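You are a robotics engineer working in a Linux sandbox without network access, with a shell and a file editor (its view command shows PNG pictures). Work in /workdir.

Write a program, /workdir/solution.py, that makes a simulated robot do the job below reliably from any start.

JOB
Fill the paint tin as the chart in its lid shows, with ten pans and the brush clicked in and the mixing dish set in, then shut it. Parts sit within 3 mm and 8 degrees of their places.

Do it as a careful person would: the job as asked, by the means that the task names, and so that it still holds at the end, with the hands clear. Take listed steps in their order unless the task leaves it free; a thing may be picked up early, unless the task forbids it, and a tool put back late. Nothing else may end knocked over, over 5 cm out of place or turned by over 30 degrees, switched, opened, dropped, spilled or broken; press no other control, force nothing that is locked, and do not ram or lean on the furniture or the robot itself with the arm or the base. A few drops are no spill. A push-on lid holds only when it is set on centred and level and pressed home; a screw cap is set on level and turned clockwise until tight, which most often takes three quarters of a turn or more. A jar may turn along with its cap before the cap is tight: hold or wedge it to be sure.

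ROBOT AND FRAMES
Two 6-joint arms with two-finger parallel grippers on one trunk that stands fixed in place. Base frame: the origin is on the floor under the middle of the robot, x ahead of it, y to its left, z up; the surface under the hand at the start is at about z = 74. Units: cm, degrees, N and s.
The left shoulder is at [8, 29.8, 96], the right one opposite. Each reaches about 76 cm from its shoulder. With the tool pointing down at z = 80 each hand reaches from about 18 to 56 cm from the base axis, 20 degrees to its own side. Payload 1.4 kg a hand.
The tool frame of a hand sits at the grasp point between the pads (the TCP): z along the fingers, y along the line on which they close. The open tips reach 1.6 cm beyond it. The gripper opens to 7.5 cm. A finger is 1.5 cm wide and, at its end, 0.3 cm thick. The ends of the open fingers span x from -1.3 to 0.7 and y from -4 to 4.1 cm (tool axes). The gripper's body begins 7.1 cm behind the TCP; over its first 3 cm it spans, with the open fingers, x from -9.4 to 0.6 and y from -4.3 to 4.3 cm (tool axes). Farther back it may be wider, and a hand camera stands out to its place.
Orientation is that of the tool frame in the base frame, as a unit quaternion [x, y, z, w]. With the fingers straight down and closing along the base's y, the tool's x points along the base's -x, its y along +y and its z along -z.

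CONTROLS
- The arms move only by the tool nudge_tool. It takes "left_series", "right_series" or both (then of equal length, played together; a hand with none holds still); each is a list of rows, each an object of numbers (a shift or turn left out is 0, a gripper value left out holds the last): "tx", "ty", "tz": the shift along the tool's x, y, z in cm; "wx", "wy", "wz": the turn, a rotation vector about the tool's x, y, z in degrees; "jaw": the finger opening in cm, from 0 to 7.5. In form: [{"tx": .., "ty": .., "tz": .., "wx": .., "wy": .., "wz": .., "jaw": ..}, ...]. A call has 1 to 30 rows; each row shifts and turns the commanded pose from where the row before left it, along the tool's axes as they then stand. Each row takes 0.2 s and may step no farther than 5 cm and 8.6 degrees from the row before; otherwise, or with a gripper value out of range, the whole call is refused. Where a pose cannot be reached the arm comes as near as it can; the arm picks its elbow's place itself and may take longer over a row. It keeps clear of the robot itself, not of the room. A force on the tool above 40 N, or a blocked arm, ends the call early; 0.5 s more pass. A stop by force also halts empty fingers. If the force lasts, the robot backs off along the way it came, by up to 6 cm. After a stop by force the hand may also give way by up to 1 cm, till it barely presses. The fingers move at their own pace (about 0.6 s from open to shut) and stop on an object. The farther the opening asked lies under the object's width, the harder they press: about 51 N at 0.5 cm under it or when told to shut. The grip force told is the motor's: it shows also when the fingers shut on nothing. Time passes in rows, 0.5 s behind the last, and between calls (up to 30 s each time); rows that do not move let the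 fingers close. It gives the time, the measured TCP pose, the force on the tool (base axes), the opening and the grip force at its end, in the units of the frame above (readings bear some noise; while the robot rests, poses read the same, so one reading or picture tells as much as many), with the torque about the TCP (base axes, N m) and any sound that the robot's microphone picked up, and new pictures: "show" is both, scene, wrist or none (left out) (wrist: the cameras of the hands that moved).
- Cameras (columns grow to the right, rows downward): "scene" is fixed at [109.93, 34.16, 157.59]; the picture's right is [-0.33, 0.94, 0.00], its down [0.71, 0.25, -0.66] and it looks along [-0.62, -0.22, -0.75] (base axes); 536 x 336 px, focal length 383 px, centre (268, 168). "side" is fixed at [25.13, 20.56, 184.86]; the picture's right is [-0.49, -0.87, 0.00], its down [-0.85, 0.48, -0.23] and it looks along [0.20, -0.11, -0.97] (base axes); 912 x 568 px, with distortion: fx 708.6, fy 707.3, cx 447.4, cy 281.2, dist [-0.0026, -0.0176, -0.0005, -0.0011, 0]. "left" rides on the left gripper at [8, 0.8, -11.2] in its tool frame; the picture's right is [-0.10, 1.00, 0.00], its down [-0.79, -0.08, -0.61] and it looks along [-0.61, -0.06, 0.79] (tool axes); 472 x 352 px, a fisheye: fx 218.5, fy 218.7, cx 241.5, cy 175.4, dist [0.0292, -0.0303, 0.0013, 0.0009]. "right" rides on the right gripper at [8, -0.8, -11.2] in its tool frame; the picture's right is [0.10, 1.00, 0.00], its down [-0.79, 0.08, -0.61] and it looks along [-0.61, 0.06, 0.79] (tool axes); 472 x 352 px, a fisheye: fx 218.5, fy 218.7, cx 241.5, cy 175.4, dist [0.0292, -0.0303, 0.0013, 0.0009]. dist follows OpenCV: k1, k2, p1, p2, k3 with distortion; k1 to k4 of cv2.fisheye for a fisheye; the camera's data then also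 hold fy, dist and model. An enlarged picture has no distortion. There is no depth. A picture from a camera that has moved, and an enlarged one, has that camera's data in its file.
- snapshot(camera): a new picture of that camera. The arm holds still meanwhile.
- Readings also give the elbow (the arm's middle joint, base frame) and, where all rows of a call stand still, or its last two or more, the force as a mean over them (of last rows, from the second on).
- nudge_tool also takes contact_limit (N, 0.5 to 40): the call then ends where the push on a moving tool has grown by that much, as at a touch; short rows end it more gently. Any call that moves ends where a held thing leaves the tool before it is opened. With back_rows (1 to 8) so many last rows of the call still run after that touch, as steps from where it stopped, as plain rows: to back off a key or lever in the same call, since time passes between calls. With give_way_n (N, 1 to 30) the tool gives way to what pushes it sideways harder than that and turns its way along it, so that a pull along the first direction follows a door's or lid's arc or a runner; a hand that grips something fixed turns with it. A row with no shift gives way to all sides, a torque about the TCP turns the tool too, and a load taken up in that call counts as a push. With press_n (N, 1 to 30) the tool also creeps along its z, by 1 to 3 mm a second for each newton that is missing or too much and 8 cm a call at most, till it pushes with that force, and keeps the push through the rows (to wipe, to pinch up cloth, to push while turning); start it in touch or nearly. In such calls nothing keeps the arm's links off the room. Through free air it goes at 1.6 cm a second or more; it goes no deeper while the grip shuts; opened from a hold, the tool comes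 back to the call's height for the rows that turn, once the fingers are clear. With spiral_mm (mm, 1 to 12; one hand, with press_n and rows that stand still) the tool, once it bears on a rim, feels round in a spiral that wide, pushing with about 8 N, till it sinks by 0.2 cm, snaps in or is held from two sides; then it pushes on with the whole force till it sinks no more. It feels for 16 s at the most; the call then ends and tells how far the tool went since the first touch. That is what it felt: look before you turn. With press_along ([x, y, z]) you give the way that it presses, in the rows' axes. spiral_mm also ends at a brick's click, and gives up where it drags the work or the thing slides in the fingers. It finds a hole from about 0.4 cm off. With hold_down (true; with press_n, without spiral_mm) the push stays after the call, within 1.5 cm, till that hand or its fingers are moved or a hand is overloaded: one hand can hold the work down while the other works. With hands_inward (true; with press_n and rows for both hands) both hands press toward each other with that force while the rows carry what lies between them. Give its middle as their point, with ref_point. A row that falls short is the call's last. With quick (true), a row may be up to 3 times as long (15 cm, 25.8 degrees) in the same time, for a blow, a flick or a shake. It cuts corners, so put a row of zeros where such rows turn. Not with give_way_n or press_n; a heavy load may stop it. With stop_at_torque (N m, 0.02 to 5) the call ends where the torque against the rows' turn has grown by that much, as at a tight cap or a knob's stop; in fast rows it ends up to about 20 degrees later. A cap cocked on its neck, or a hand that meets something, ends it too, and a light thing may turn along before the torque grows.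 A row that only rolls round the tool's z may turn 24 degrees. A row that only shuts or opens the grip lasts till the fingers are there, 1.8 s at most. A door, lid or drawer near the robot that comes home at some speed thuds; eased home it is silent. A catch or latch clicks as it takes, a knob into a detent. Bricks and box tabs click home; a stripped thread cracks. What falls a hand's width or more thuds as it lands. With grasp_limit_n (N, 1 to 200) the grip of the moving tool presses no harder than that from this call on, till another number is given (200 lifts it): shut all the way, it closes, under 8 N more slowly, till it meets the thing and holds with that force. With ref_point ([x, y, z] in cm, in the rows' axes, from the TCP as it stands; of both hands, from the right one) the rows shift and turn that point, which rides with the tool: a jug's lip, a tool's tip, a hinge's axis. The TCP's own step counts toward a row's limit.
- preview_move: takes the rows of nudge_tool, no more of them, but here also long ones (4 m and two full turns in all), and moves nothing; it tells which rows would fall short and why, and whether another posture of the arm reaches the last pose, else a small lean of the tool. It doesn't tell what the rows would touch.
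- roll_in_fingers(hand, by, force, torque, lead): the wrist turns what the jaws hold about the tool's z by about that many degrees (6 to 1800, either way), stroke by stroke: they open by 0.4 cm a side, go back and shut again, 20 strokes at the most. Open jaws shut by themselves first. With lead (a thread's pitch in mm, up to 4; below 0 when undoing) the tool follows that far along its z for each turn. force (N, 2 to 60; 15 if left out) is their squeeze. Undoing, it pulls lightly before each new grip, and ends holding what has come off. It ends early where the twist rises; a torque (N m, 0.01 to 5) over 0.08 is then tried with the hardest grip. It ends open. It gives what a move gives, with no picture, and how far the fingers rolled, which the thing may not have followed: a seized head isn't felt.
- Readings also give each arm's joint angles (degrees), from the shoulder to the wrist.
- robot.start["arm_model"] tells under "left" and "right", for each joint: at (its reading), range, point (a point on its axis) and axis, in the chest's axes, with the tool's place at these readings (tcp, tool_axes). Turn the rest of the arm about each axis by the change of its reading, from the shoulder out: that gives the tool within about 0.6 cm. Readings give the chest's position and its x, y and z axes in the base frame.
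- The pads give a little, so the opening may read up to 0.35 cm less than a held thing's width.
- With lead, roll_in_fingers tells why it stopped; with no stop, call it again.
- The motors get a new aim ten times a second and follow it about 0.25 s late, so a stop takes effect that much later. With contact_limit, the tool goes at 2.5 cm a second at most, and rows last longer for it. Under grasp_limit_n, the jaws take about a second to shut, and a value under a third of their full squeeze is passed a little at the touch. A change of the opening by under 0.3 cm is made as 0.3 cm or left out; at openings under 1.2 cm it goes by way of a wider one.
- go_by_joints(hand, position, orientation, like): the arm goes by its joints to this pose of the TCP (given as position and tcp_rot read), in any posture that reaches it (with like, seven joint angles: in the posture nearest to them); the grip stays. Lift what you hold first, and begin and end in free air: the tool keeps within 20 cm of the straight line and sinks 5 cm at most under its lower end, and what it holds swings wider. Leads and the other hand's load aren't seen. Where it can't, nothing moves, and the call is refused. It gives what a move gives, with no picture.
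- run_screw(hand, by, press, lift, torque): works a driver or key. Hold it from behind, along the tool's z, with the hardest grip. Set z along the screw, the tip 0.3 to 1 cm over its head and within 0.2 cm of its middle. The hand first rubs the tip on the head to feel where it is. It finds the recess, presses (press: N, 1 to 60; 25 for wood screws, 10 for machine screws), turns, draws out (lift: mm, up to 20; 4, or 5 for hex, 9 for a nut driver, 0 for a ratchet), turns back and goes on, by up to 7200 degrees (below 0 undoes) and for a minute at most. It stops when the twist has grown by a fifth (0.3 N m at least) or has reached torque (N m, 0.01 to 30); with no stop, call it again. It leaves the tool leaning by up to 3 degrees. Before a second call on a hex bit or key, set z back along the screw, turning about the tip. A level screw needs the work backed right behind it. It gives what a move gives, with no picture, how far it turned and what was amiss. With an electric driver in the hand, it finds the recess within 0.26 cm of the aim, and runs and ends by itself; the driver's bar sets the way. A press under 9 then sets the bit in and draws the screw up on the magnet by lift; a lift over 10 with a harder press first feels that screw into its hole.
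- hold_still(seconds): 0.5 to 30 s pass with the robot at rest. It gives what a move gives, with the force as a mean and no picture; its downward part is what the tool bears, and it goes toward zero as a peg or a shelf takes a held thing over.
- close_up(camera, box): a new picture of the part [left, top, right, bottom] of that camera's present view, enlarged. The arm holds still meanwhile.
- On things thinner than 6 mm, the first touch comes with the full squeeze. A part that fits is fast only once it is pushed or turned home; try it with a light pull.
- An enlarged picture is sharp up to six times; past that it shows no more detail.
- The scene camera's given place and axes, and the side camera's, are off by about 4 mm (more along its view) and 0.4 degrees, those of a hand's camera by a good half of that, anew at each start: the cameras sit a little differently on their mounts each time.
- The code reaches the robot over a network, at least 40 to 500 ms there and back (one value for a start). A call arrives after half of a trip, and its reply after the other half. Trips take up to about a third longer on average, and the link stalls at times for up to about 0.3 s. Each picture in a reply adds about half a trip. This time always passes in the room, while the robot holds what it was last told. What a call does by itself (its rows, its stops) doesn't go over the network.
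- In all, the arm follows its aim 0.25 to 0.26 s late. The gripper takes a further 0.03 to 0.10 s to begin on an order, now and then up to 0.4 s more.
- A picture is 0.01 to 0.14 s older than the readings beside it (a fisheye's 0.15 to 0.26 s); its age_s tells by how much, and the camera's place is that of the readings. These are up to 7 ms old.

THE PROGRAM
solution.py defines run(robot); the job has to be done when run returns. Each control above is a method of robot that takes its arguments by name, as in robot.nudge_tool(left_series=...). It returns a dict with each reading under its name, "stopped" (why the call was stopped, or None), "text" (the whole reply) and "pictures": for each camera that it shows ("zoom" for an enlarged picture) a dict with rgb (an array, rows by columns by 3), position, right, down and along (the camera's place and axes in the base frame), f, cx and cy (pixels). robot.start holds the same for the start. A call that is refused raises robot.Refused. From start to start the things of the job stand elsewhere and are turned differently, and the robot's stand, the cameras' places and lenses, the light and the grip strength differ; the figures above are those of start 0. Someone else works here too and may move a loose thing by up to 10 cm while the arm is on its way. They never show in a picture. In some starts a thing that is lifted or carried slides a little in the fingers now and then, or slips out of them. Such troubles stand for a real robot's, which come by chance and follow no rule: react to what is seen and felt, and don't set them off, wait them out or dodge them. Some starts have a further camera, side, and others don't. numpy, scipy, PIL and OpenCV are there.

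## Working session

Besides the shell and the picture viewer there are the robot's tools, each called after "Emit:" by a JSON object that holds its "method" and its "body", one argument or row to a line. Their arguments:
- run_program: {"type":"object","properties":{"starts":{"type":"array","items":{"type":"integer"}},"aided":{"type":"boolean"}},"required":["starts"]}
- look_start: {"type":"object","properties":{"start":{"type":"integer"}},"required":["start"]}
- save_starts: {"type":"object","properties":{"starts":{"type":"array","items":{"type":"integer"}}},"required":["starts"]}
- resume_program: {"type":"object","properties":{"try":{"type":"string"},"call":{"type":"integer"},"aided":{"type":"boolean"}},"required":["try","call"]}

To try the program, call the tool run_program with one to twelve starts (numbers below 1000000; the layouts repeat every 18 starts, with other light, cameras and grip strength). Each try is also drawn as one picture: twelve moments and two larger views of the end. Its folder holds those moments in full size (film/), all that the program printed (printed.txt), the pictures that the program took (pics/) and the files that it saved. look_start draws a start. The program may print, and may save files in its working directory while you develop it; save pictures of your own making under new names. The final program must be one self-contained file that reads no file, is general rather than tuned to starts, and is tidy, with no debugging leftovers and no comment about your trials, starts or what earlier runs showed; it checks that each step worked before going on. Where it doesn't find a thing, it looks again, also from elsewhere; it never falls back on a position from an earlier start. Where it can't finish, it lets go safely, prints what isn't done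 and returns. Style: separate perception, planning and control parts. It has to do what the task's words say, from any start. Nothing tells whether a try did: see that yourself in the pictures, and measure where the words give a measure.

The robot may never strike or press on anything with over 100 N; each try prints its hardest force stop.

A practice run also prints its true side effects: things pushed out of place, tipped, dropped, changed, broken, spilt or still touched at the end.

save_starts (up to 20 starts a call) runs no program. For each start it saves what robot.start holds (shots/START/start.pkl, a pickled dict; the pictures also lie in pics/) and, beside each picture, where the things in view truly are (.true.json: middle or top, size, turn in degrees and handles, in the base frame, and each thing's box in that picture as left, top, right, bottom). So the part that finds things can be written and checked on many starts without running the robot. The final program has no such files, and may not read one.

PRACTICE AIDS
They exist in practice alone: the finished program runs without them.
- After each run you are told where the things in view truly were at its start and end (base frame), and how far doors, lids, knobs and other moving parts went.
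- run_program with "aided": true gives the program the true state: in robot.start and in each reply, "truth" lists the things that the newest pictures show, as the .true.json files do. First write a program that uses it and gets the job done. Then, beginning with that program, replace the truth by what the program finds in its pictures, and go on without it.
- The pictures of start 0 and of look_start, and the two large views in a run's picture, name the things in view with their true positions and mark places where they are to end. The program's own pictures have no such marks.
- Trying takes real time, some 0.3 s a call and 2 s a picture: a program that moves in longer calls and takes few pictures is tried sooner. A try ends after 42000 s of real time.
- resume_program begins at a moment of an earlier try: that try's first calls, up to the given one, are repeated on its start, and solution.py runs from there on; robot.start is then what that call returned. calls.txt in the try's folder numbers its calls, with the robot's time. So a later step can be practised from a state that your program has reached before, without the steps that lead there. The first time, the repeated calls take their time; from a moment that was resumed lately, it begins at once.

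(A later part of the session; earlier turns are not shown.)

View /workdir/v/m.png

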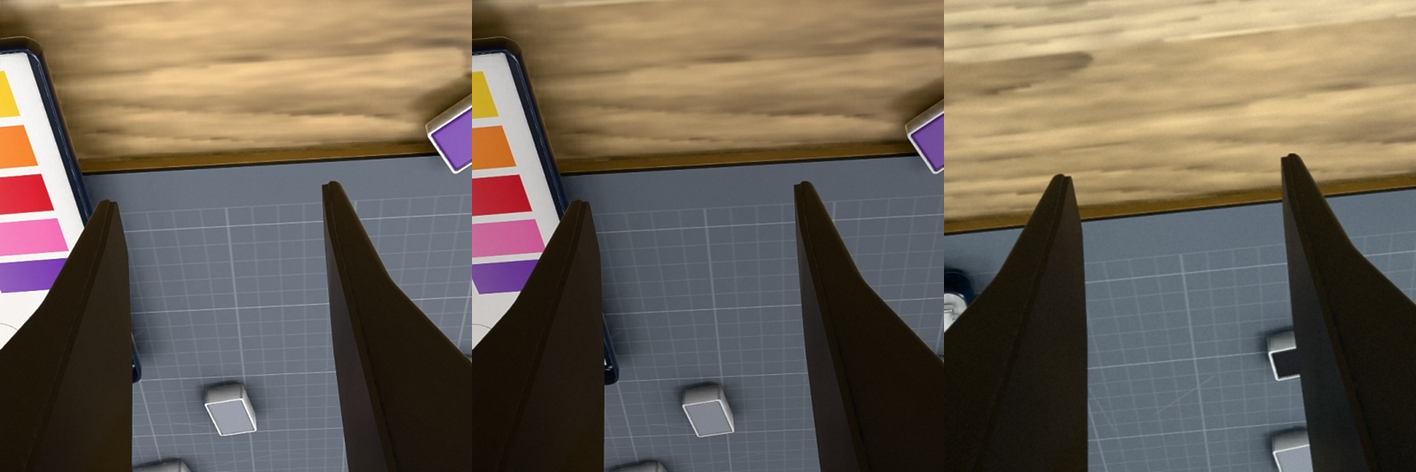

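```bash
cd /workdir; ls; wc -l src/*.py
```

```text
build.py
calib.py
dev.py
e.py
e_lid.py
mont.py
pics
runs
shots
solution.py
src
start0
t1.py
t10.py
t11.py
t12.py
t13.py
t14.py
t15.py
t16.py
t17.py
t18.py
t19.py
t2.py
t3.py
t4.py
t5.py
t6.py
t7.py
t8.py
t9.py
truth.py
v
  193 src/a_geom.py
  142 src/b_edges.py
  218 src/c_shapes.py
   48 src/d_find.py
  218 src/e_parts.py
   92 src/h_kin.py
  114 src/m_arm.py
   47 src/n_hand.py
   41 src/x0.py
    8 src/x1.py
 1121 total
```

```bash
cd /workdir; cat src/a_geom.py src/b_edges.py src/c_shapes.py
```

```text
import copy
import itertools

import cv2
import numpy as np
from scipy import ndimage
from scipy.optimize import linear_sum_assignment
from scipy.spatial.transform import Rotation

# =============================================================================
# Geometry: poses are 4x4 matrices in cm, angles are in degrees
# =============================================================================

UP = np.array([0.0, 0.0, 1.0])
GAMMA = 1.6


def pose(rotation=None, position=None):
    m = np.eye(4)
    if rotation is not None:
        m[:3, :3] = rotation
    if position is not None:
        m[:3, 3] = position
    return m


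def shift(x=0.0, y=0.0, z=0.0):
    return pose(position=[x, y, z])


def turn(vector):
    """Rotation matrix of a rotation vector."""
    return cv2.Rodrigues(np.radians(np.asarray(vector, float)))[0]


def spin(x=0.0, y=0.0, z=0.0):
    return pose(turn([x, y, z]))


def turn_vector(rotation):
    return Rotation.from_matrix(rotation[:3, :3]).as_rotvec(degrees=True)


def inverse(m):
    return pose(m[:3, :3].T, -m[:3, :3].T @ m[:3, 3])


def apply(m, points):
    return np.asarray(points, float) @ m[:3, :3].T + m[:3, 3]


def moved(m, step):
    """The pose after a small step (shift, turn) along its own axes."""
    return m @ pose(turn(step[3:6]), step[:3])


def step_between(a, b):
    """The step (shift, turn) along the axes of a that leads to b."""
    d = inverse(a) @ b
    return np.r_[d[:3, 3], turn_vector(d)]


def unit(v):
    v = np.asarray(v, float)
    return v / np.maximum(np.linalg.norm(v, axis=-1, keepdims=True), 1e-12)


def length(v):
    return float(np.linalg.norm(v))


def wrap(angle, period=360.0):
    return (angle + period / 2) % period - period / 2


def heading(v):
    return float(np.degrees(np.arctan2(v[1], v[0])))


def angle_between(a, b):
    return float(np.degrees(np.arccos(np.clip(unit(a) @ unit(b), -1, 1))))


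class View:
    """A picture together with its camera's place and lens."""

    def __init__(self, picture):
        self.rgb = np.asarray(picture["rgb"])
        axes = np.column_stack([picture["right"], picture["down"], picture["along"]])
        u, _, vt = np.linalg.svd(axes)
        self.pose = pose(u @ vt, picture["position"])
        self.focal = np.array([picture["f"], picture.get("fy", picture["f"])], float)
        self.centre = np.array([picture["cx"], picture["cy"]], float) - 0.5
        self.fisheye = picture.get("model") == "fisheye"
        self.dist = np.asarray(picture["dist"], float) if "dist" in picture else None
        self.size = np.array(self.rgb.shape[1::-1])
        self.whiteness = (self.rgb.min(axis=2).astype(np.float32) / 255) ** GAMMA
        self.cover = np.zeros(self.rgb.shape[:2], np.uint8)

    @property
    def position(self):
        return self.pose[:3, 3]

    def project(self, points):
        """Pixels of points given in the base frame."""
        p = (np.asarray(points, float) - self.pose[:3, 3]) @ self.pose[:3, :3]
        if self.fisheye:
            r = np.maximum(np.hypot(p[..., 0], p[..., 1]), 1e-9)
            theta = np.arctan2(r, p[..., 2])
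            t2, k = np.minimum(theta, 1.35) ** 2, self.dist
            bent = theta * (1 + t2 * (k[0] + t2 * (k[1] + t2 * (k[2] + t2 * k[3]))))
            flat = p[..., :2] * (bent / r)[..., None]
        else:
            flat = p[..., :2] / np.maximum(p[..., 2:], 1e-3)
            if self.dist is not None:
                k1, k2, p1, p2, k3 = self.dist
                x, y = flat[..., 0], flat[..., 1]
                r2 = np.minimum(x * x + y * y, 1.5)
                gain = 1 + r2 * (k1 + r2 * (k2 + r2 * k3))
                flat = np.stack([x * gain + 2 * p1 * x * y + p2 * (r2 + 2 * x * x),
                                 y * gain + p1 * (r2 + 2 * y * y) + 2 * p2 * x * y], -1)
        return flat * self.focal + self.centre

    def rays(self, pixels):
        """Unit directions in the base frame through the given pixels."""
        pixels = np.asarray(pixels, float)
        flat = ((pixels - self.centre) / self.focal).reshape(-1, 2)
        if self.fisheye:
            bent = np.maximum(np.linalg.norm(flat, axis=1), 1e-9)
            theta, k = bent.copy(), self.dist
            for _ in range(8):
                t2 = np.minimum(theta, 1.35) ** 2
                theta = bent / (1 + t2 * (k[0] + t2 * (k[1] + t2 * (k[2] + t2 * k[3]))))
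            local = np.column_stack([flat * (np.sin(theta) / bent)[:, None], np.cos(theta)])
        else:
            if self.dist is not None:
                flat = cv2.undistortPoints(flat[:, None], np.eye(3), self.dist)[:, 0]
            local = unit(np.column_stack([flat, np.ones(len(flat))]))
        return (local @ self.pose[:3, :3].T).reshape(pixels.shape[:-1] + (3,))

    def scale_at(self, point):
        """Pixels per cm round a point."""
        ray = unit(point - self.position)
        across = unit(np.cross(ray, self.pose[:3, 1]))
        pixels = self.project(point + 0.01 * np.array([0 * ray, across, np.cross(ray, across)]))
        return float(np.sqrt(abs(np.linalg.det(pixels[1:] - pixels[0]))) / 0.01)

    def in_channel(self, image):
        """The same view, with another measure (0 to 1) in place of whiteness."""
        other = copy.copy(self)
        other.whiteness = np.clip(image, 0, 1).astype(np.float32)
        return other

    def onto_plane(self, pixels, plane):
        """Where the rays through the pixels meet the xy plane of a pose."""
        rays = self.rays(pixels)
        normal = plane[:3, 2]
        reach = (plane[:3, 3] - self.position) @ normal / (rays @ normal)
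        return self.position + rays * reach[..., None]

    def shows(self, pixels, margin=2.0):
        inside = np.all((pixels >= margin) & (pixels <= self.size - 1 - margin), axis=-1)
        if self.fisheye:
            inside &= np.linalg.norm(pixels - self.centre, axis=-1) < 1.0 * self.focal[0]
        return inside

    @staticmethod
    def sample(image, pixels):
        """Interpolated values of a one-channel image at the given pixels."""
        at = np.moveaxis(np.asarray(pixels, float), -1, 0)[::-1]
        return ndimage.map_coordinates(image, at, np.float32, 1, "nearest")

    def colours(self, pixels):
        return np.stack([self.sample(self.rgb[..., c], pixels) for c in range(3)], -1)

    def covered(self, pixels):
        """Which pixels are marked as hidden by the hand or by what it holds."""
        return self.sample(self.cover, pixels) > 0

    def in_sight(self, points):
        pixels = self.project(points)
        ahead = (np.asarray(points) - self.position) @ self.pose[:3, 2] > 0
        return ahead & self.shows(pixels) & ~self.covered(pixels)

    def plan_view(self, plane, x_range, y_range, cell):
        """The xy plane of a pose redrawn to scale (columns: x, rows: y), and where it is seen."""
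        xs = np.arange(x_range[0], x_range[1], cell)
        ys = np.arange(y_range[0], y_range[1], cell)
        grid = np.stack([*np.meshgrid(xs, ys), np.zeros((len(ys), len(xs)))], -1)
        pixels = self.project(apply(plane, grid)).astype(np.float32)
        image = cv2.remap(self.rgb, pixels[..., 0], pixels[..., 1], cv2.INTER_LINEAR)
        return image, self.shows(pixels) & ~self.covered(pixels)

# =============================================================================
# Perception: fitting the edges of a known shape to pictures
# =============================================================================


class Edges:
    """Points along a model's edges, each with its tangent and the way to its whiter side."""

    def __init__(self, rows=None):
        self.rows = np.zeros((0, 10)) if rows is None else rows

    def add(self, start, end, whiter, count, weight=1.0):
        start, end = np.asarray(start, float), np.asarray(end, float)
        rows = np.empty((count, 10))
        rows[:, :3] = start + np.outer((np.arange(count) + 0.5) / count, end - start)
        rows[:, 3:6], rows[:, 6:9], rows[:, 9] = unit(end - start), whiter, weight
        self.rows = np.vstack([self.rows, rows])

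    def placed(self, m):
        rows = self.rows.copy()
        rows[:, :3] = apply(m, rows[:, :3])
        rows[:, 3:6] = rows[:, 3:6] @ m[:3, :3].T
        rows[:, 6:9] = rows[:, 6:9] @ m[:3, :3].T
        return Edges(rows)

    def only(self, keep):
        return Edges(self.rows[keep])

    def __add__(self, other):
        return Edges(np.vstack([self.rows, other.rows]))

    @property
    def points(self):
        return self.rows[:, :3]


def rectangle_sides(centre, half_x, half_y, trim):
    """Start, end and outward direction of the four sides of a level rectangle."""
    centre = np.asarray(centre, float)
    for sign in (-1, 1):
        out = np.array([sign, 0.0, 0.0])
        run = np.array([0.0, half_y - trim, 0.0])
        yield centre + out * half_x - run, centre + out * half_x + run, out
        out = np.array([0.0, sign, 0.0])
        run = np.array([half_x - trim, 0.0, 0.0])
        yield centre + out * half_y - run, centre + out * half_y + run, out


def search_edges(view, pixels, normals, reach):
    """Along each normal, the offset and contrast of the best step up in whiteness."""
    offsets = np.arange(-reach - 3, reach + 3.01, 0.5)
    spots = pixels[:, None] + normals[:, None] * offsets[:, None]
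    side = np.column_stack([-normals[:, 1], normals[:, 0]])[:, None]
    profile = sum(view.sample(view.whiteness, spots + side * k) for k in (-1, 0, 1)) / 3
    slope = ndimage.gaussian_filter1d(profile, 1.3, axis=1, order=1, mode="nearest")
    peak = np.zeros(slope.shape, bool)
    peak[:, 6:-6] = (slope[:, 6:-6] >= slope[:, 5:-7]) & (slope[:, 6:-6] > slope[:, 7:-5])
    score = np.where(peak, slope * np.exp(-0.5 * (offsets / reach) ** 2), -1.0)
    rows, best = np.arange(len(pixels)), np.clip(score.argmax(1), 6, len(offsets) - 7)
    a, b, c = (slope[rows, best + k] for k in (-1, 0, 1))
    fine = np.clip(0.5 * (a - c) / np.minimum(a - 2 * b + c, -1e-6), -1, 1)
    dark, light = (255 * profile[rows, best + k] ** (1 / GAMMA) for k in (-3, 3))
    contrast = np.where(score[rows, best] > 0, (light - dark) / (light + dark + 30), 0.0)
    return offsets[best] + 0.5 * fine, contrast


def match_edges(view, edges, reach):
    """Which edge points are in sight, where the picture has them, their normals and weights."""
    pixels = view.project(edges.points)
    tangents = unit(view.project(edges.points + 0.01 * edges.rows[:, 3:6]) - pixels)
    normals = np.column_stack([-tangents[:, 1], tangents[:, 0]])
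    whiter = view.project(edges.points + 0.01 * edges.rows[:, 6:9]) - pixels
    normals *= np.where(np.sum(normals * whiter, 1) < 0, -1.0, 1.0)[:, None]
    seen = view.shows(pixels, 4) & ~view.covered(pixels) & (edges.rows[:, 9] > 0)
    if not seen.any():
        return seen, np.zeros((0, 2)), np.zeros((0, 2)), np.zeros(0)
    offsets, contrast = search_edges(view, pixels[seen], normals[seen], reach)
    weights = np.clip((contrast - 0.04) / 0.1, 0, 1) * edges.rows[seen, 9]
    return seen, pixels[seen] + normals[seen] * offsets[:, None], normals[seen], weights


class Fit:
    """The outcome of fit_edges."""

    def __init__(self, model_pose, extra, share, count, covariance):
        self.pose, self.extra, self.share, self.count = model_pose, extra, share, count
        self.covariance = covariance

    def doubt(self, point=(0.0, 0.0, 0.0)):
        """The standard deviation, in cm, of the place of a point of the model."""
        x, y, z = point
        lever = np.radians([[0, z, -y], [-z, 0, x], [y, -x, 0]])
        jacobian = np.hstack([np.eye(3), lever])
        return float(np.sqrt(np.trace(jacobian @ self.covariance[:6, :6] @ jacobian.T)))


def fit_edges(sights, guess, spread, reaches, extra=()):
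    """Refine a model's pose, and its further parameters, on its edges in pictures.

    sights pairs each view with a function of (eye, extra) that gives the Edges seen from eye, in
    the model's frame. spread holds how far shift, turn and extra may stray from the guess;
    reaches the search widths, in cm.
    """
    spread, extra = np.asarray(spread, float), np.asarray(extra, float)
    x = np.zeros(len(spread))
    for reach in reaches:
        current = moved(guess, x)
        matches = []
        for view, model in sights:
            eye = apply(inverse(current), view.position)
            edges = model(eye, extra + x[6:])
            width = np.clip(reach * view.scale_at(apply(current, edges.points.mean(0))), 1.5, 60.0)
            seen, spots, normals, weights = match_edges(view, edges.placed(current), width)
            points = edges.points[seen]
            drifts = [model(eye, extra + x[6:] + 0.01 * e).points[seen] - points
                      for e in np.eye(len(extra))]
            drifts = np.reshape(drifts, (len(extra), len(points), 3)) / 0.01
            matches.append((view, points, drifts, spots, normals, weights, width))
        base = x[6:].copy()

        def misses(x):
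            m = moved(guess, x)
            return np.concatenate([
                np.sum((view.project(apply(m, points + np.tensordot(x[6:] - base, drifts, 1)))
                        - spots) * normals, 1)
                for view, points, drifts, spots, normals, _, _ in matches])

        weights = np.concatenate([m[5] for m in matches])
        widths = np.concatenate([np.full(len(m[5]), m[6]) for m in matches])
        miss = misses(x)
        jacobian = np.column_stack([(misses(x + 1e-3 * e) - miss) / 1e-3 for e in np.eye(len(x))])
        step = np.zeros(len(x))
        for softness in (0.6, 0.4, 0.3, 0.3):
            noise = softness * widths
            w = weights / (1 + ((miss + jacobian @ step) / noise) ** 2) ** 2 / noise ** 2
            normal = jacobian.T @ (jacobian * w[:, None]) + np.diag(spread ** -2)
            step = -np.linalg.solve(normal, jacobian.T @ (w * miss) + x / spread ** 2)
        x = x + step
    agree = (np.abs(misses(x)) < np.maximum(0.9, 0.4 * widths)) & (weights > 0.1)
    return Fit(moved(guess, x), extra + x[6:], agree.sum() / max(len(agree), 1), int(agree.sum()),
               np.linalg.inv(normal))

# =============================================================================
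# Perception: the shapes of the tin, the parts and the fingers
# =============================================================================

# Tin frame: origin under the middle of its base, x toward the dish, y toward the lid.
TIN_HALF = np.array([8.9, 5.9])
TIN_FLOOR, RIB_TOP, CLIP_TOP, TIN_RIM, CHART_Z = 0.3, 0.6, 1.1, 1.3, 0.475
LID_Y = 11.81
CELLS = [(-6.8 + 2.2 * i, y) for y in (2.7, -2.7) for i in range(5)]
HINGE = shift(0, 5.9, TIN_RIM)

# Part frames: origin in the middle, y along the length, z up when seated.
PAN_HALF = np.array([0.95, 1.5, 0.5])
PAINT_HALF = np.array([0.85, 1.4])
DISH_HALF = np.array([1.5, 4.2, 0.55])
BRUSH_HALF = np.array([0.45, 5.2, 0.45])

TIP_Z = 1.6


def lid_frame(raised):
    """Carries the flat-open lid, in the tin's frame, to where it is when raised by an angle."""
    return HINGE @ spin(x=raised) @ inverse(HINGE)


def chart_edges():
    edges = Edges()
    for x, y in CELLS:
        for a, b, out in rectangle_sides([x - 0.01, LID_Y + y, CHART_Z], 0.902, 1.695, 0.25):
            edges.add(a, b, out, 5 if out[0] else 3)
    return edges


CHART_EDGES = chart_edges()


def tray_edges(eye, centre, half_x, half_y, free_slope):
    """The border of a tray's white floor, where the tray's own wall does not hide it."""
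    edges = Edges()
    for a, b, out in rectangle_sides(centre, half_x, half_y, 0.8):
        slope = (eye - a) @ out / max(eye[2] - a[2], 1e-3)
        edges.add(a, b, -out, 30 if out[0] else 44, float(slope < free_slope))
    return edges


def tin_edges(eye, extra):
    """The open tin; extra holds how far the lid is raised."""
    lid = lid_frame(extra[0])
    lid_eye = apply(inverse(lid), eye)
    chart = CHART_EDGES + tray_edges(lid_eye, [0, LID_Y, CHART_Z], 8.32, 5.313, 0.25)
    return tray_edges(eye, [0, 0, TIN_FLOOR], 8.595, 5.586, 0.05) + chart.placed(lid)


def block_edges(eye, half, taper, radii, density):
    """The outline of a white block against darker surroundings.

    The block narrows downward by taper a side; radii round its bottom, upright and top edges.
    """
    def corner(signs):
        inset = taper * (signs[2] < 0)
        return np.array(signs) * (half - [inset, inset, 0])

    def normal(axis, sign):
        return unit(np.eye(3)[axis] * sign - UP * (taper / half[2] / 2 if axis < 2 else 0))

    edges = Edges()
    for axis in range(3):
        a, b = (axis + 1) % 3, (axis + 2) % 3
        for sign_a, sign_b in itertools.product((-1, 1), repeat=2):
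            signs = np.ones(3)
            signs[a], signs[b] = sign_a, sign_b
            start, end = corner(signs - 2 * np.eye(3)[axis]), corner(signs)
            middle, faces = (start + end) / 2, (normal(a, sign_a), normal(b, sign_b))
            if ((eye - middle) @ faces[0] > 0) == ((eye - middle) @ faces[1] > 0):
                continue
            run = (end - start) / 2 - 0.25 * unit(end - start)
            out = unit(np.cross(middle - eye, run))
            out *= np.sign(out @ middle)
            middle += radii[1 if axis == 2 else 1 + int(signs[2])] * (out - faces[0] - faces[1])
            edges.add(middle - run, middle + run, -out, max(3, round(density * half[axis])))
    return edges


def top_edges(eye, half, count):
    """Where a block's bright top meets the darker sides that face the eye."""
    edges = Edges()
    for a, b, out in rectangle_sides([0, 0, half[2]], half[0] - 0.01, half[1] - 0.01, 0.25):
        if eye[2] > half[2] and (eye - a) @ out > 1.0:
            edges.add(a, b, -out, count, 0.5)
    return edges


def paint_edges(eye, far_side=True):
    """The border of a pan's paint against the bright rim."""
    edges = Edges()
    for a, b, out in rectangle_sides([0, 0, PAN_HALF[2]], *PAINT_HALF, 0.2):
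        beyond = (eye - a) @ out
        if eye[2] > PAN_HALF[2] and (far_side or beyond > -5.0):
            offset = 0.019 * out if beyond > 0 else 0.004 * out + 0.008 * UP
            edges.add(a + offset, b + offset, out, 18 if out[0] else 12)
    return edges


def pan_outline(eye, extra=()):
    return block_edges(eye, PAN_HALF, 0.034, (0.1, 0.15, 0.02), 10)


def pan_edges(eye, extra=()):
    return pan_outline(eye) + paint_edges(eye) + top_edges(eye, PAN_HALF, 10)


def held_pan_edges(eye, extra=()):
    """The edges of a held pan that neither the fingers nor their shade spoil."""
    outline = pan_outline(eye)
    level, low = np.abs(outline.rows[:, 5]) < 0.5, outline.points[:, 2] < 0
    facing = np.abs(outline.rows[:, 3:6] @ unit(eye)) < 0.35
    return paint_edges(eye, far_side=False) + outline.only(level & low & facing)


def well_edges():
    """The borders of the dish's three wells."""
    edges = Edges()
    for y, angle in itertools.product((-2.705, 0.0, 2.705), range(0, 360, 15)):
        out, run = turn([0, 0, angle]).T[:2]
        middle = np.array([0.0, y, DISH_HALF[2]]) + 1.136 * out
        edges.add(middle - run, middle + run, out, 1)
    return edges


WELL_EDGES = well_edges()


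def dish_edges(eye, extra=()):
    """The border of the dish's top."""
    outline = block_edges(eye, DISH_HALF, 0.03, (0.1, 0.15, 0.15), 8)
    return outline.only(outline.points[:, 2] > 0.4) + top_edges(eye, DISH_HALF + [0.025, 0.025, -0.01], 16)


def cone_edges(eye, start, end, count):
    """The outline of a stretch of the brush, between two (place along it, radius) pairs."""
    edges = Edges()
    axis = np.array([0.0, 1.0, 0.0])
    toward = unit(eye * [1, 0, 1])
    across = np.cross(axis, toward)
    (y0, r0), (y1, r1) = start, end
    for sign in (-1, 1):
        edges.add(axis * (y0 + 0.15) + sign * r0 * across, axis * (y1 - 0.15) + sign * r1 * across,
                  -sign * across, count)
    return edges


def ring_edges(eye, place, radius, inward):
    """The middle of the ring round the brush at a place along it, as the eye sees it."""
    edges = Edges()
    axis = np.array([0.0, 1.0, 0.0])
    toward = unit(eye * [1, 0, 1])
    across = np.cross(axis, toward)
    middle = axis * place + 0.95 * radius * toward
    edges.add(middle - 0.5 * radius * across, middle + 0.5 * radius * across, inward * axis, 6, 2.0)
    return edges


BP=dict(y0=-4.7,r0=.45,y1=1.8,r1=.39,y2=3.4,r2=.3,yb=-5.2,rb=.3)
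def handle_edges(eye, extra=()):
    butt = ring_edges(eye, BP['yb'], BP['rb'] * (1 if eye[1] > -BRUSH_HALF[1] else -1), 1)
    return cone_edges(eye, (BP['y0'],BP['r0']), (BP['y1'],BP['r1']), 24) + ring_edges(eye, BP['y1'],BP['r1'], -1) + butt


def ferrule_edges(eye, extra=()):
    return cone_edges(eye, (BP['y1'],BP['r1']), (BP['y2'],BP['r2']), 8) + ring_edges(eye, BP['y2'],BP['r2'], -1)


def finger_edges(jaw, eye):
    """The outline of the two fingertips in the tool's frame."""
    edges = Edges()
    for side in (-1, 1):
        def outer(up):
            return [0.6, side * (jaw / 2 + 0.271 + 0.178 * up), TIP_Z - up]

        def inner(x, up):
            return [x, side * (jaw / 2 + 0.015 + 0.016 * up), TIP_Z - up]

        edges.add(outer(0.3), outer(1.8), [0, side, 0], 12)
        edges.add([0.6, side * (jaw / 2 + 0.03), 1.467], [0.6, side * (jaw / 2 + 0.1), 1.467], UP, 2, 3)
        if jaw / 2 - side * eye[1] > 0.6:
            edges.add(inner(-1.002, 0.3), inner(-2.943, 3.0), [0, -side, 0], 14)
            edges.add(inner(0.4, 0.0), inner(-0.55, 0.0), [0, -side, 0], 5)
    return edges


def finger_section(side, jaw, up):
    """The corners of a finger's cross-section, so far above its tip, in the tool's frame."""
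    thickness = 0.28 + 0.18 * min(up, 2.8) + 0.55 * max(up - 2.8, 0.0)
    return [[x, side * (jaw / 2 + y), TIP_Z - up]
            for x in (0.62, -0.75 - 0.75 * up) for y in (0.0, thickness)]


def box_corners(half):
    return np.array(list(itertools.product((-1, 1), repeat=3))) * half


def cover_solid(view, corners, margin):
    """Mark in a view the pixels that a convex solid hides, with a margin in cm."""
    pairs = np.array(list(itertools.combinations(corners, 2)))
    points = np.concatenate([pairs[:, 0] * t + pairs[:, 1] * (1 - t) for t in np.linspace(0, 1, 5)])
    hull = cv2.convexHull(np.clip(view.project(points), -4000, 4000).astype(np.int32))
    width = margin * view.scale_at(view.position + 12.0 * view.pose[:3, 2])
    cv2.fillConvexPoly(view.cover, hull, 1)
    cv2.polylines(view.cover, [hull], True, 1, max(1, int(2 * width)))


def cover_hand(view, tool, jaw, margin):
    """Mark in a hand camera's view what the hand itself hides."""
    for side in (-1, 1):
        for low, high in ((0.0, 2.8), (2.8, 8.7)):
            corners = finger_section(side, jaw, low) + finger_section(side, jaw, high)
            cover_solid(view, apply(tool, corners), margin)
    cover_solid(view, apply(tool @ shift(-4.4, 0, -8.5), box_corners([5.2, 5.6, 1.5])), margin)
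```

```bash
cd /workdir; cat src/d_find.py src/e_parts.py
```

```text
# =============================================================================
# Perception: finding the tin
# =============================================================================


def tin_template(cell):
    """How white the open tin is from above, about its hinge, with zero mean."""
    x, y = np.meshgrid(np.arange(-9.0, 9.01, cell), np.arange(-12.0, 12.01, cell) + 5.9)
    white = np.zeros(x.shape, np.float32)
    white[(np.abs(x) < 8.45) & (np.abs(y) < 5.45)] = 0.8
    white[(np.abs(x) < 8.3) & (np.abs(y - LID_Y) < 5.3)] = 1.0
    for cell_x, cell_y in CELLS:
        white[(np.abs(x - cell_x) < 0.9) & (np.abs(y - LID_Y - cell_y) < 1.7)] = 0.1
    white -= ndimage.gaussian_filter(white, 1.5 / cell, mode="constant", cval=0.35)
    return white - white.mean()


def search_tin(view, guess, span, turns, cell):
    """The pose near the guess, within a span and by one of the turns, that looks most like the tin."""
    template = tin_template(cell)
    best, best_pose = -np.inf, guess
    for angle in turns:
        hinge = guess @ shift(y=5.9) @ spin(z=angle)
        x_range, y_range = (-9.0 - span, 9.01 + span), (-12.0 - span, 12.01 + span)
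        image, seen = view.plan_view(hinge @ shift(z=0.5), x_range, y_range, cell)
        white, seen = image.min(axis=2).astype(np.float32), seen.astype(np.float32)
        blurred = [cv2.GaussianBlur(a, (0, 0), 1.5 / cell) for a in (white * seen, seen)]
        detail = (white - blurred[0] / (blurred[1] + 1e-3)) * seen
        _, score, _, spot = cv2.minMaxLoc(cv2.matchTemplate(detail, template, cv2.TM_CCORR))
        if score > best:
            best, best_pose = score, hinge @ shift(spot[0] * cell - span, spot[1] * cell - span - 5.9)
    return best_pose


def fit_tin(view, guess, raised=0.0, reaches=(0.6, 0.45, 0.3, 0.2, 0.12, 0.1)):
    return fit_edges([(view, tin_edges)], guess, [2, 2, 2, 6, 6, 6, 2], reaches, [raised])


def shows_tin(fit):
    return fit.share > 0.6 and fit.count > 80


def find_tin(view, guess, span, any_turn=False):
    """The fit of the open tin within a span of the guess, or None."""
    if any_turn:
        guess, span = search_tin(view, guess, span, np.arange(0, 360, 8), 0.5), 1.5
    fit = fit_tin(view, search_tin(view, guess, span, (-8, -4, 0, 4, 8), 0.25))
    return fit if shows_tin(fit) else None
# =============================================================================
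# Perception: finding the parts and telling their colours
# =============================================================================

# Each paint's colour as a share of the white beside it.
PAINTS = {"yellow": (1.0, 0.85, 0.14), "orange": (1.0, 0.55, 0.14), "red": (0.86, 0.12, 0.17),
          "pink": (0.98, 0.46, 0.73), "purple": (0.5, 0.23, 0.71), "blue": (0.18, 0.36, 0.8),
          "teal": (0.08, 0.69, 0.72), "green": (0.26, 0.66, 0.15), "brown": (0.54, 0.3, 0.12),
          "black": (0.13, 0.13, 0.14), "grey": (0.62, 0.65, 0.68), "white": (1.0, 1.0, 0.98)}
GLARES = np.linspace(0.0, 0.4, 9)


class Part:
    """A part as last seen. A pan whose paint is not in sight has the name "blank"."""

    def __init__(self, name, part_pose, share=1.0):
        self.name, self.pose, self.share = name, part_pose, share

    @property
    def position(self):
        return self.pose[:3, 3]

    @property
    def half(self):
        return half_size(self.name)


def half_size(name):
    return {"dish": DISH_HALF, "brush": BRUSH_HALF}.get(name, PAN_HALF)


def colour_costs(colour):
    """How badly each paint explains a colour, allowing for shade and for glare."""
    costs = []
    for paint in PAINTS.values():
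        options = (np.array(paint) ** 2 + GLARES[:, None] ** 2) ** 0.5
        gains = options @ colour / np.sum(options ** 2, 1)
        misses = np.linalg.norm(options * gains[:, None] - colour, axis=1)
        costs.append(np.min((misses / 0.07) ** 2 + (np.log(gains + 1e-3) / 0.17) ** 2 + (GLARES / 0.25) ** 2))
    return np.array(costs)


def face_points(half_x, half_y, z):
    x, y = np.meshgrid(np.linspace(-half_x, half_x, 5), np.linspace(-half_y, half_y, 7))
    return np.column_stack([x.ravel(), y.ravel(), np.full(x.size, z)])


def paint_name(view, pan):
    """The name of the paint in a pan at this pose."""
    paint = np.median(view.colours(view.project(apply(pan, face_points(0.55, 1.1, 0.47)))), 0)
    rim = np.concatenate([np.linspace(a, b, 8) for a, b, _ in rectangle_sides([0, 0, 0.5], 0.9, 1.45, 0.2)])
    white = view.colours(view.project(apply(pan, rim)))
    white = white[np.argsort(white.sum(1))[len(white) // 2:]].mean(0)
    return list(PAINTS)[int(np.argmin(colour_costs(paint / np.maximum(white, 1.0))))]


def read_chart(view, tin, raised):
    """The paint that the chart shows for each of CELLS; None if it is not all in sight."""
    costs = []
    for x, y in CELLS:
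        patch = tin @ lid_frame(raised) @ shift(x, LID_Y + y, CHART_Z)
        inside = apply(patch, face_points(0.55, 1.2, 0.0))
        beside = apply(patch @ shift(y=np.sign(y) * 2.05), face_points(0.6, 0.05, 0.0))
        seen = view.in_sight(inside), view.in_sight(beside)
        if min(seen[0].mean(), seen[1].mean()) < 0.4:
            return None
        colour, white = (np.median(view.colours(view.project(points[keep])), 0)
                         for points, keep in zip((inside, beside), seen))
        costs.append(colour_costs(colour / np.maximum(white, 1.0)))
    cells, paints = linear_sum_assignment(costs)
    return [list(PAINTS)[i] for i in paints] if np.array(costs)[cells, paints].max() < 25 else None


def paint_outlines(view, scale):
    """Corners of four-sided patches, as large as a pan's paint, that a white rim encloses."""
    white = cv2.GaussianBlur(view.rgb.min(axis=2), (0, 0), 0.7).astype(np.float32)
    size = int(0.8 * scale) | 1
    white /= cv2.blur(cv2.dilate(white, np.ones((size, size))), (size, size)) + 1.0
    rgb = cv2.GaussianBlur(view.rgb, (0, 0), 0.7).astype(np.float32)
    greyness = rgb.min(axis=2) / (rgb.max(axis=2) + 15.0)
    masks = [white < level for level in (0.35, 0.45, 0.55, 0.65, 0.73, 0.8, 0.87)]
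    masks += [greyness < level for level in (0.35, 0.5, 0.65)]
    found = []
    for mask in masks:
        for contour in cv2.findContours(mask.astype(np.uint8), cv2.RETR_LIST, cv2.CHAIN_APPROX_SIMPLE)[0]:
            area = -cv2.contourArea(contour, oriented=True)
            if not 0.6 < area / scale ** 2 < 9.0:
                continue
            hull = cv2.convexHull(contour)
            if area < 0.88 * cv2.contourArea(hull) or len(hull) < 4:
                continue
            corners = cv2.approxPolyN(hull, 4).reshape(-1, 2).astype(np.float32)
            if (area > 0.88 * cv2.contourArea(corners) and view.shows(corners).all()
                    and all(length(corners.mean(0) - c.mean(0)) > 0.1 * scale for c in found)):
                found.append(corners)
    return found


def poses_from_outline(view, corners):
    """The poses of a pan that put its paint's corners at these pixels."""
    rays = view.rays(corners)
    ahead = unit(rays.mean(0))
    across = unit(np.cross(view.pose[:3, 1], ahead))
    camera = pose(np.column_stack([across, np.cross(ahead, across), ahead]), view.position)
    rays = rays @ camera[:3, :3]
    flat = rays[:, :2] / rays[:, 2:]
    if cv2.contourArea(flat.astype(np.float32), oriented=True) > 0:
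        flat = flat[::-1]
    model = np.array([[1, 1, 0], [-1, 1, 0], [-1, -1, 0], [1, -1, 0]]) * np.r_[PAINT_HALF, 0]
    poses = []
    for first in (0, 1):
        _, turns, shifts, _ = cv2.solvePnPGeneric(model, np.roll(flat, first, 0), np.eye(3), None,
                                                  flags=cv2.SOLVEPNP_IPPE)
        poses += [camera @ pose(cv2.Rodrigues(r)[0], t.ravel()) @ shift(z=-PAN_HALF[2])
                  for r, t in zip(turns, shifts) if np.isfinite(r).all()]
    return poses


def fit_block(view, model, guess, reaches=(0.15, 0.1, 0.06, 0.04, 0.03)):
    return fit_edges([(view, model)], guess, [1, 1, 1, 15, 15, 15], reaches)


def at_height(view, part_pose, height):
    """Whether a part's distance suits a part that lies at about this height."""
    return abs(part_pose[2, 3] - height) < 1.0 + 0.09 * length(part_pose[:3, 3] - view.position)


def find_pans(view, near):
    """The pans whose paint shows in an enlarged picture of the surroundings of a point."""
    parts = []
    for corners in paint_outlines(view, view.scale_at(near)):
        fits = [fit_block(view, pan_edges, guess) for guess in poses_from_outline(view, corners)
                if abs(guess[2, 3] - near[2]) < 0.25 * length(near - view.position)]
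        parts += [Part(paint_name(view, fit.pose), fit.pose, fit.share + 0.1 * (fit.pose[2, 2] - 1))
                  for fit in fits if fit.count > 60 and at_height(view, fit.pose, near[2])]
    return best_apart([part for part in parts if part.share > 0.55])


def best_apart(parts):
    """Of parts that claim the same place, the ones that fit best."""
    kept = []
    for part in sorted(parts, key=lambda part: -part.share):
        if all(length((part.position - other.position)[:2]) > 1.4 for other in kept):
            kept.append(part)
    return kept


def patches(view, mask, height, least):
    """Middle, yaw of the short side and sizes of the patches of a mask, laid on a level plane."""
    found = []
    for contour in cv2.findContours(mask.astype(np.uint8), cv2.RETR_EXTERNAL, cv2.CHAIN_APPROX_SIMPLE)[0]:
        points = view.onto_plane(contour[:, 0], shift(z=height))[:, :2].astype(np.float32)
        if len(points) > 3 and cv2.contourArea(points) > least:
            middle, (a, b), yaw = cv2.minAreaRect(points)
            found.append((np.r_[middle, height], yaw if a < b else yaw + 90, min(a, b), max(a, b)))
    return found


def white_patches(view, near):
    white = cv2.GaussianBlur(view.rgb.min(axis=2), (0, 0), 1.5).astype(np.float32)
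    ground, top = np.median(white[view.cover == 0]), np.percentile(white, 99.8)
    masks = [cv2.morphologyEx((white > ground + level * (top - ground)).astype(np.uint8), cv2.MORPH_OPEN,
                              np.ones((5, 5))) for level in (0.3, 0.6)]
    return [patch for mask in masks for patch in patches(view, mask, near[2] + 0.3, 1.2)]


COARSE = (0.7, 0.5, 0.35, 0.2, 0.1, 0.06, 0.04)


def find_blocks(view, near, known):
    """The dish, and pans whose paint does not show, among the white patches of a picture."""
    parts = []
    for middle, yaw, short, long in white_patches(view, near):
        if any(length((middle - part.position)[:2]) < 1.4 for part in known):
            continue
        flat = pose(turn([0, 0, yaw]), middle - 0.3 * UP)
        if 7.0 < long < 11.0 and 2.0 < short < 5.0:
            fit = fit_block(view, dish_edges, flat, COARSE)
            if fit.share > 0.6 and fit.count > 50 and at_height(view, fit.pose, near[2]):
                parts.append(Part("dish", fit.pose, fit.share))
        elif long < 5.0:
            for lie in (spin(), spin(y=90), spin(y=-90), spin(x=90), spin(x=90, z=0) @ spin(y=90)):
                guess = flat @ lie
                model = pan_outline if lie[2, 2] > 0.5 else pan_edges
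                fit = fit_edges([(view, model)], guess, [0.7, 0.7, 0.7, 6, 6, 6], COARSE[1:])
                if fit.share > 0.6 and fit.count > 25 and at_height(view, fit.pose, near[2]):
                    painted = model is pan_edges and apply(inverse(fit.pose), view.position)[2] > 2.0
                    parts.append(Part(paint_name(view, fit.pose) if painted else "blank", fit.pose, fit.share))
    return best_apart(parts)


def brush_sights(view):
    """The view measured by the handle's red and by the ferrule's gold, each with its edges."""
    r, g, b = np.moveaxis(view.rgb.astype(np.float32), 2, 0)
    red = (r - 2.2 * g + 0.8 * np.minimum(b, g)) / (r + 20)
    gold = (g - 0.5 * r - 0.8 * b) / (g + 30)
    return [(view.in_channel(red / 0.6), handle_edges), (view.in_channel(gold / 0.25 + 0.3), ferrule_edges)]


def find_brush(view, near):
    """The brush, as a list of one or none."""
    sights = brush_sights(view)
    size = int(0.35 * view.scale_at(near)) | 1
    red = cv2.morphologyEx((sights[0][0].whiteness > 0.5).astype(np.uint8), cv2.MORPH_CLOSE, np.ones((size, size)))
    parts = []
    for middle, yaw, short, long in patches(view, red, near[2] + 0.4, 2.0):
        if 5.0 < long < 9.0 and short < 1.8:
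            for flip in (0, 180):
                guess = pose(turn([0, 0, yaw + flip]), middle) @ shift(y=1.7)
                fit = fit_edges(sights, guess, [1, 1, 1, 4, 0.01, 8], COARSE[1:])
                parts.append(Part("brush", fit.pose, fit.share))
    return [max(parts, key=lambda part: part.share)] if any(part.share > 0.55 for part in parts) else []


def find_parts(view, near):
    """All the parts in an enlarged picture of the surroundings of a point."""
    pans = find_pans(view, near)
    return pans + find_blocks(view, near, pans) + find_brush(view, near)
```

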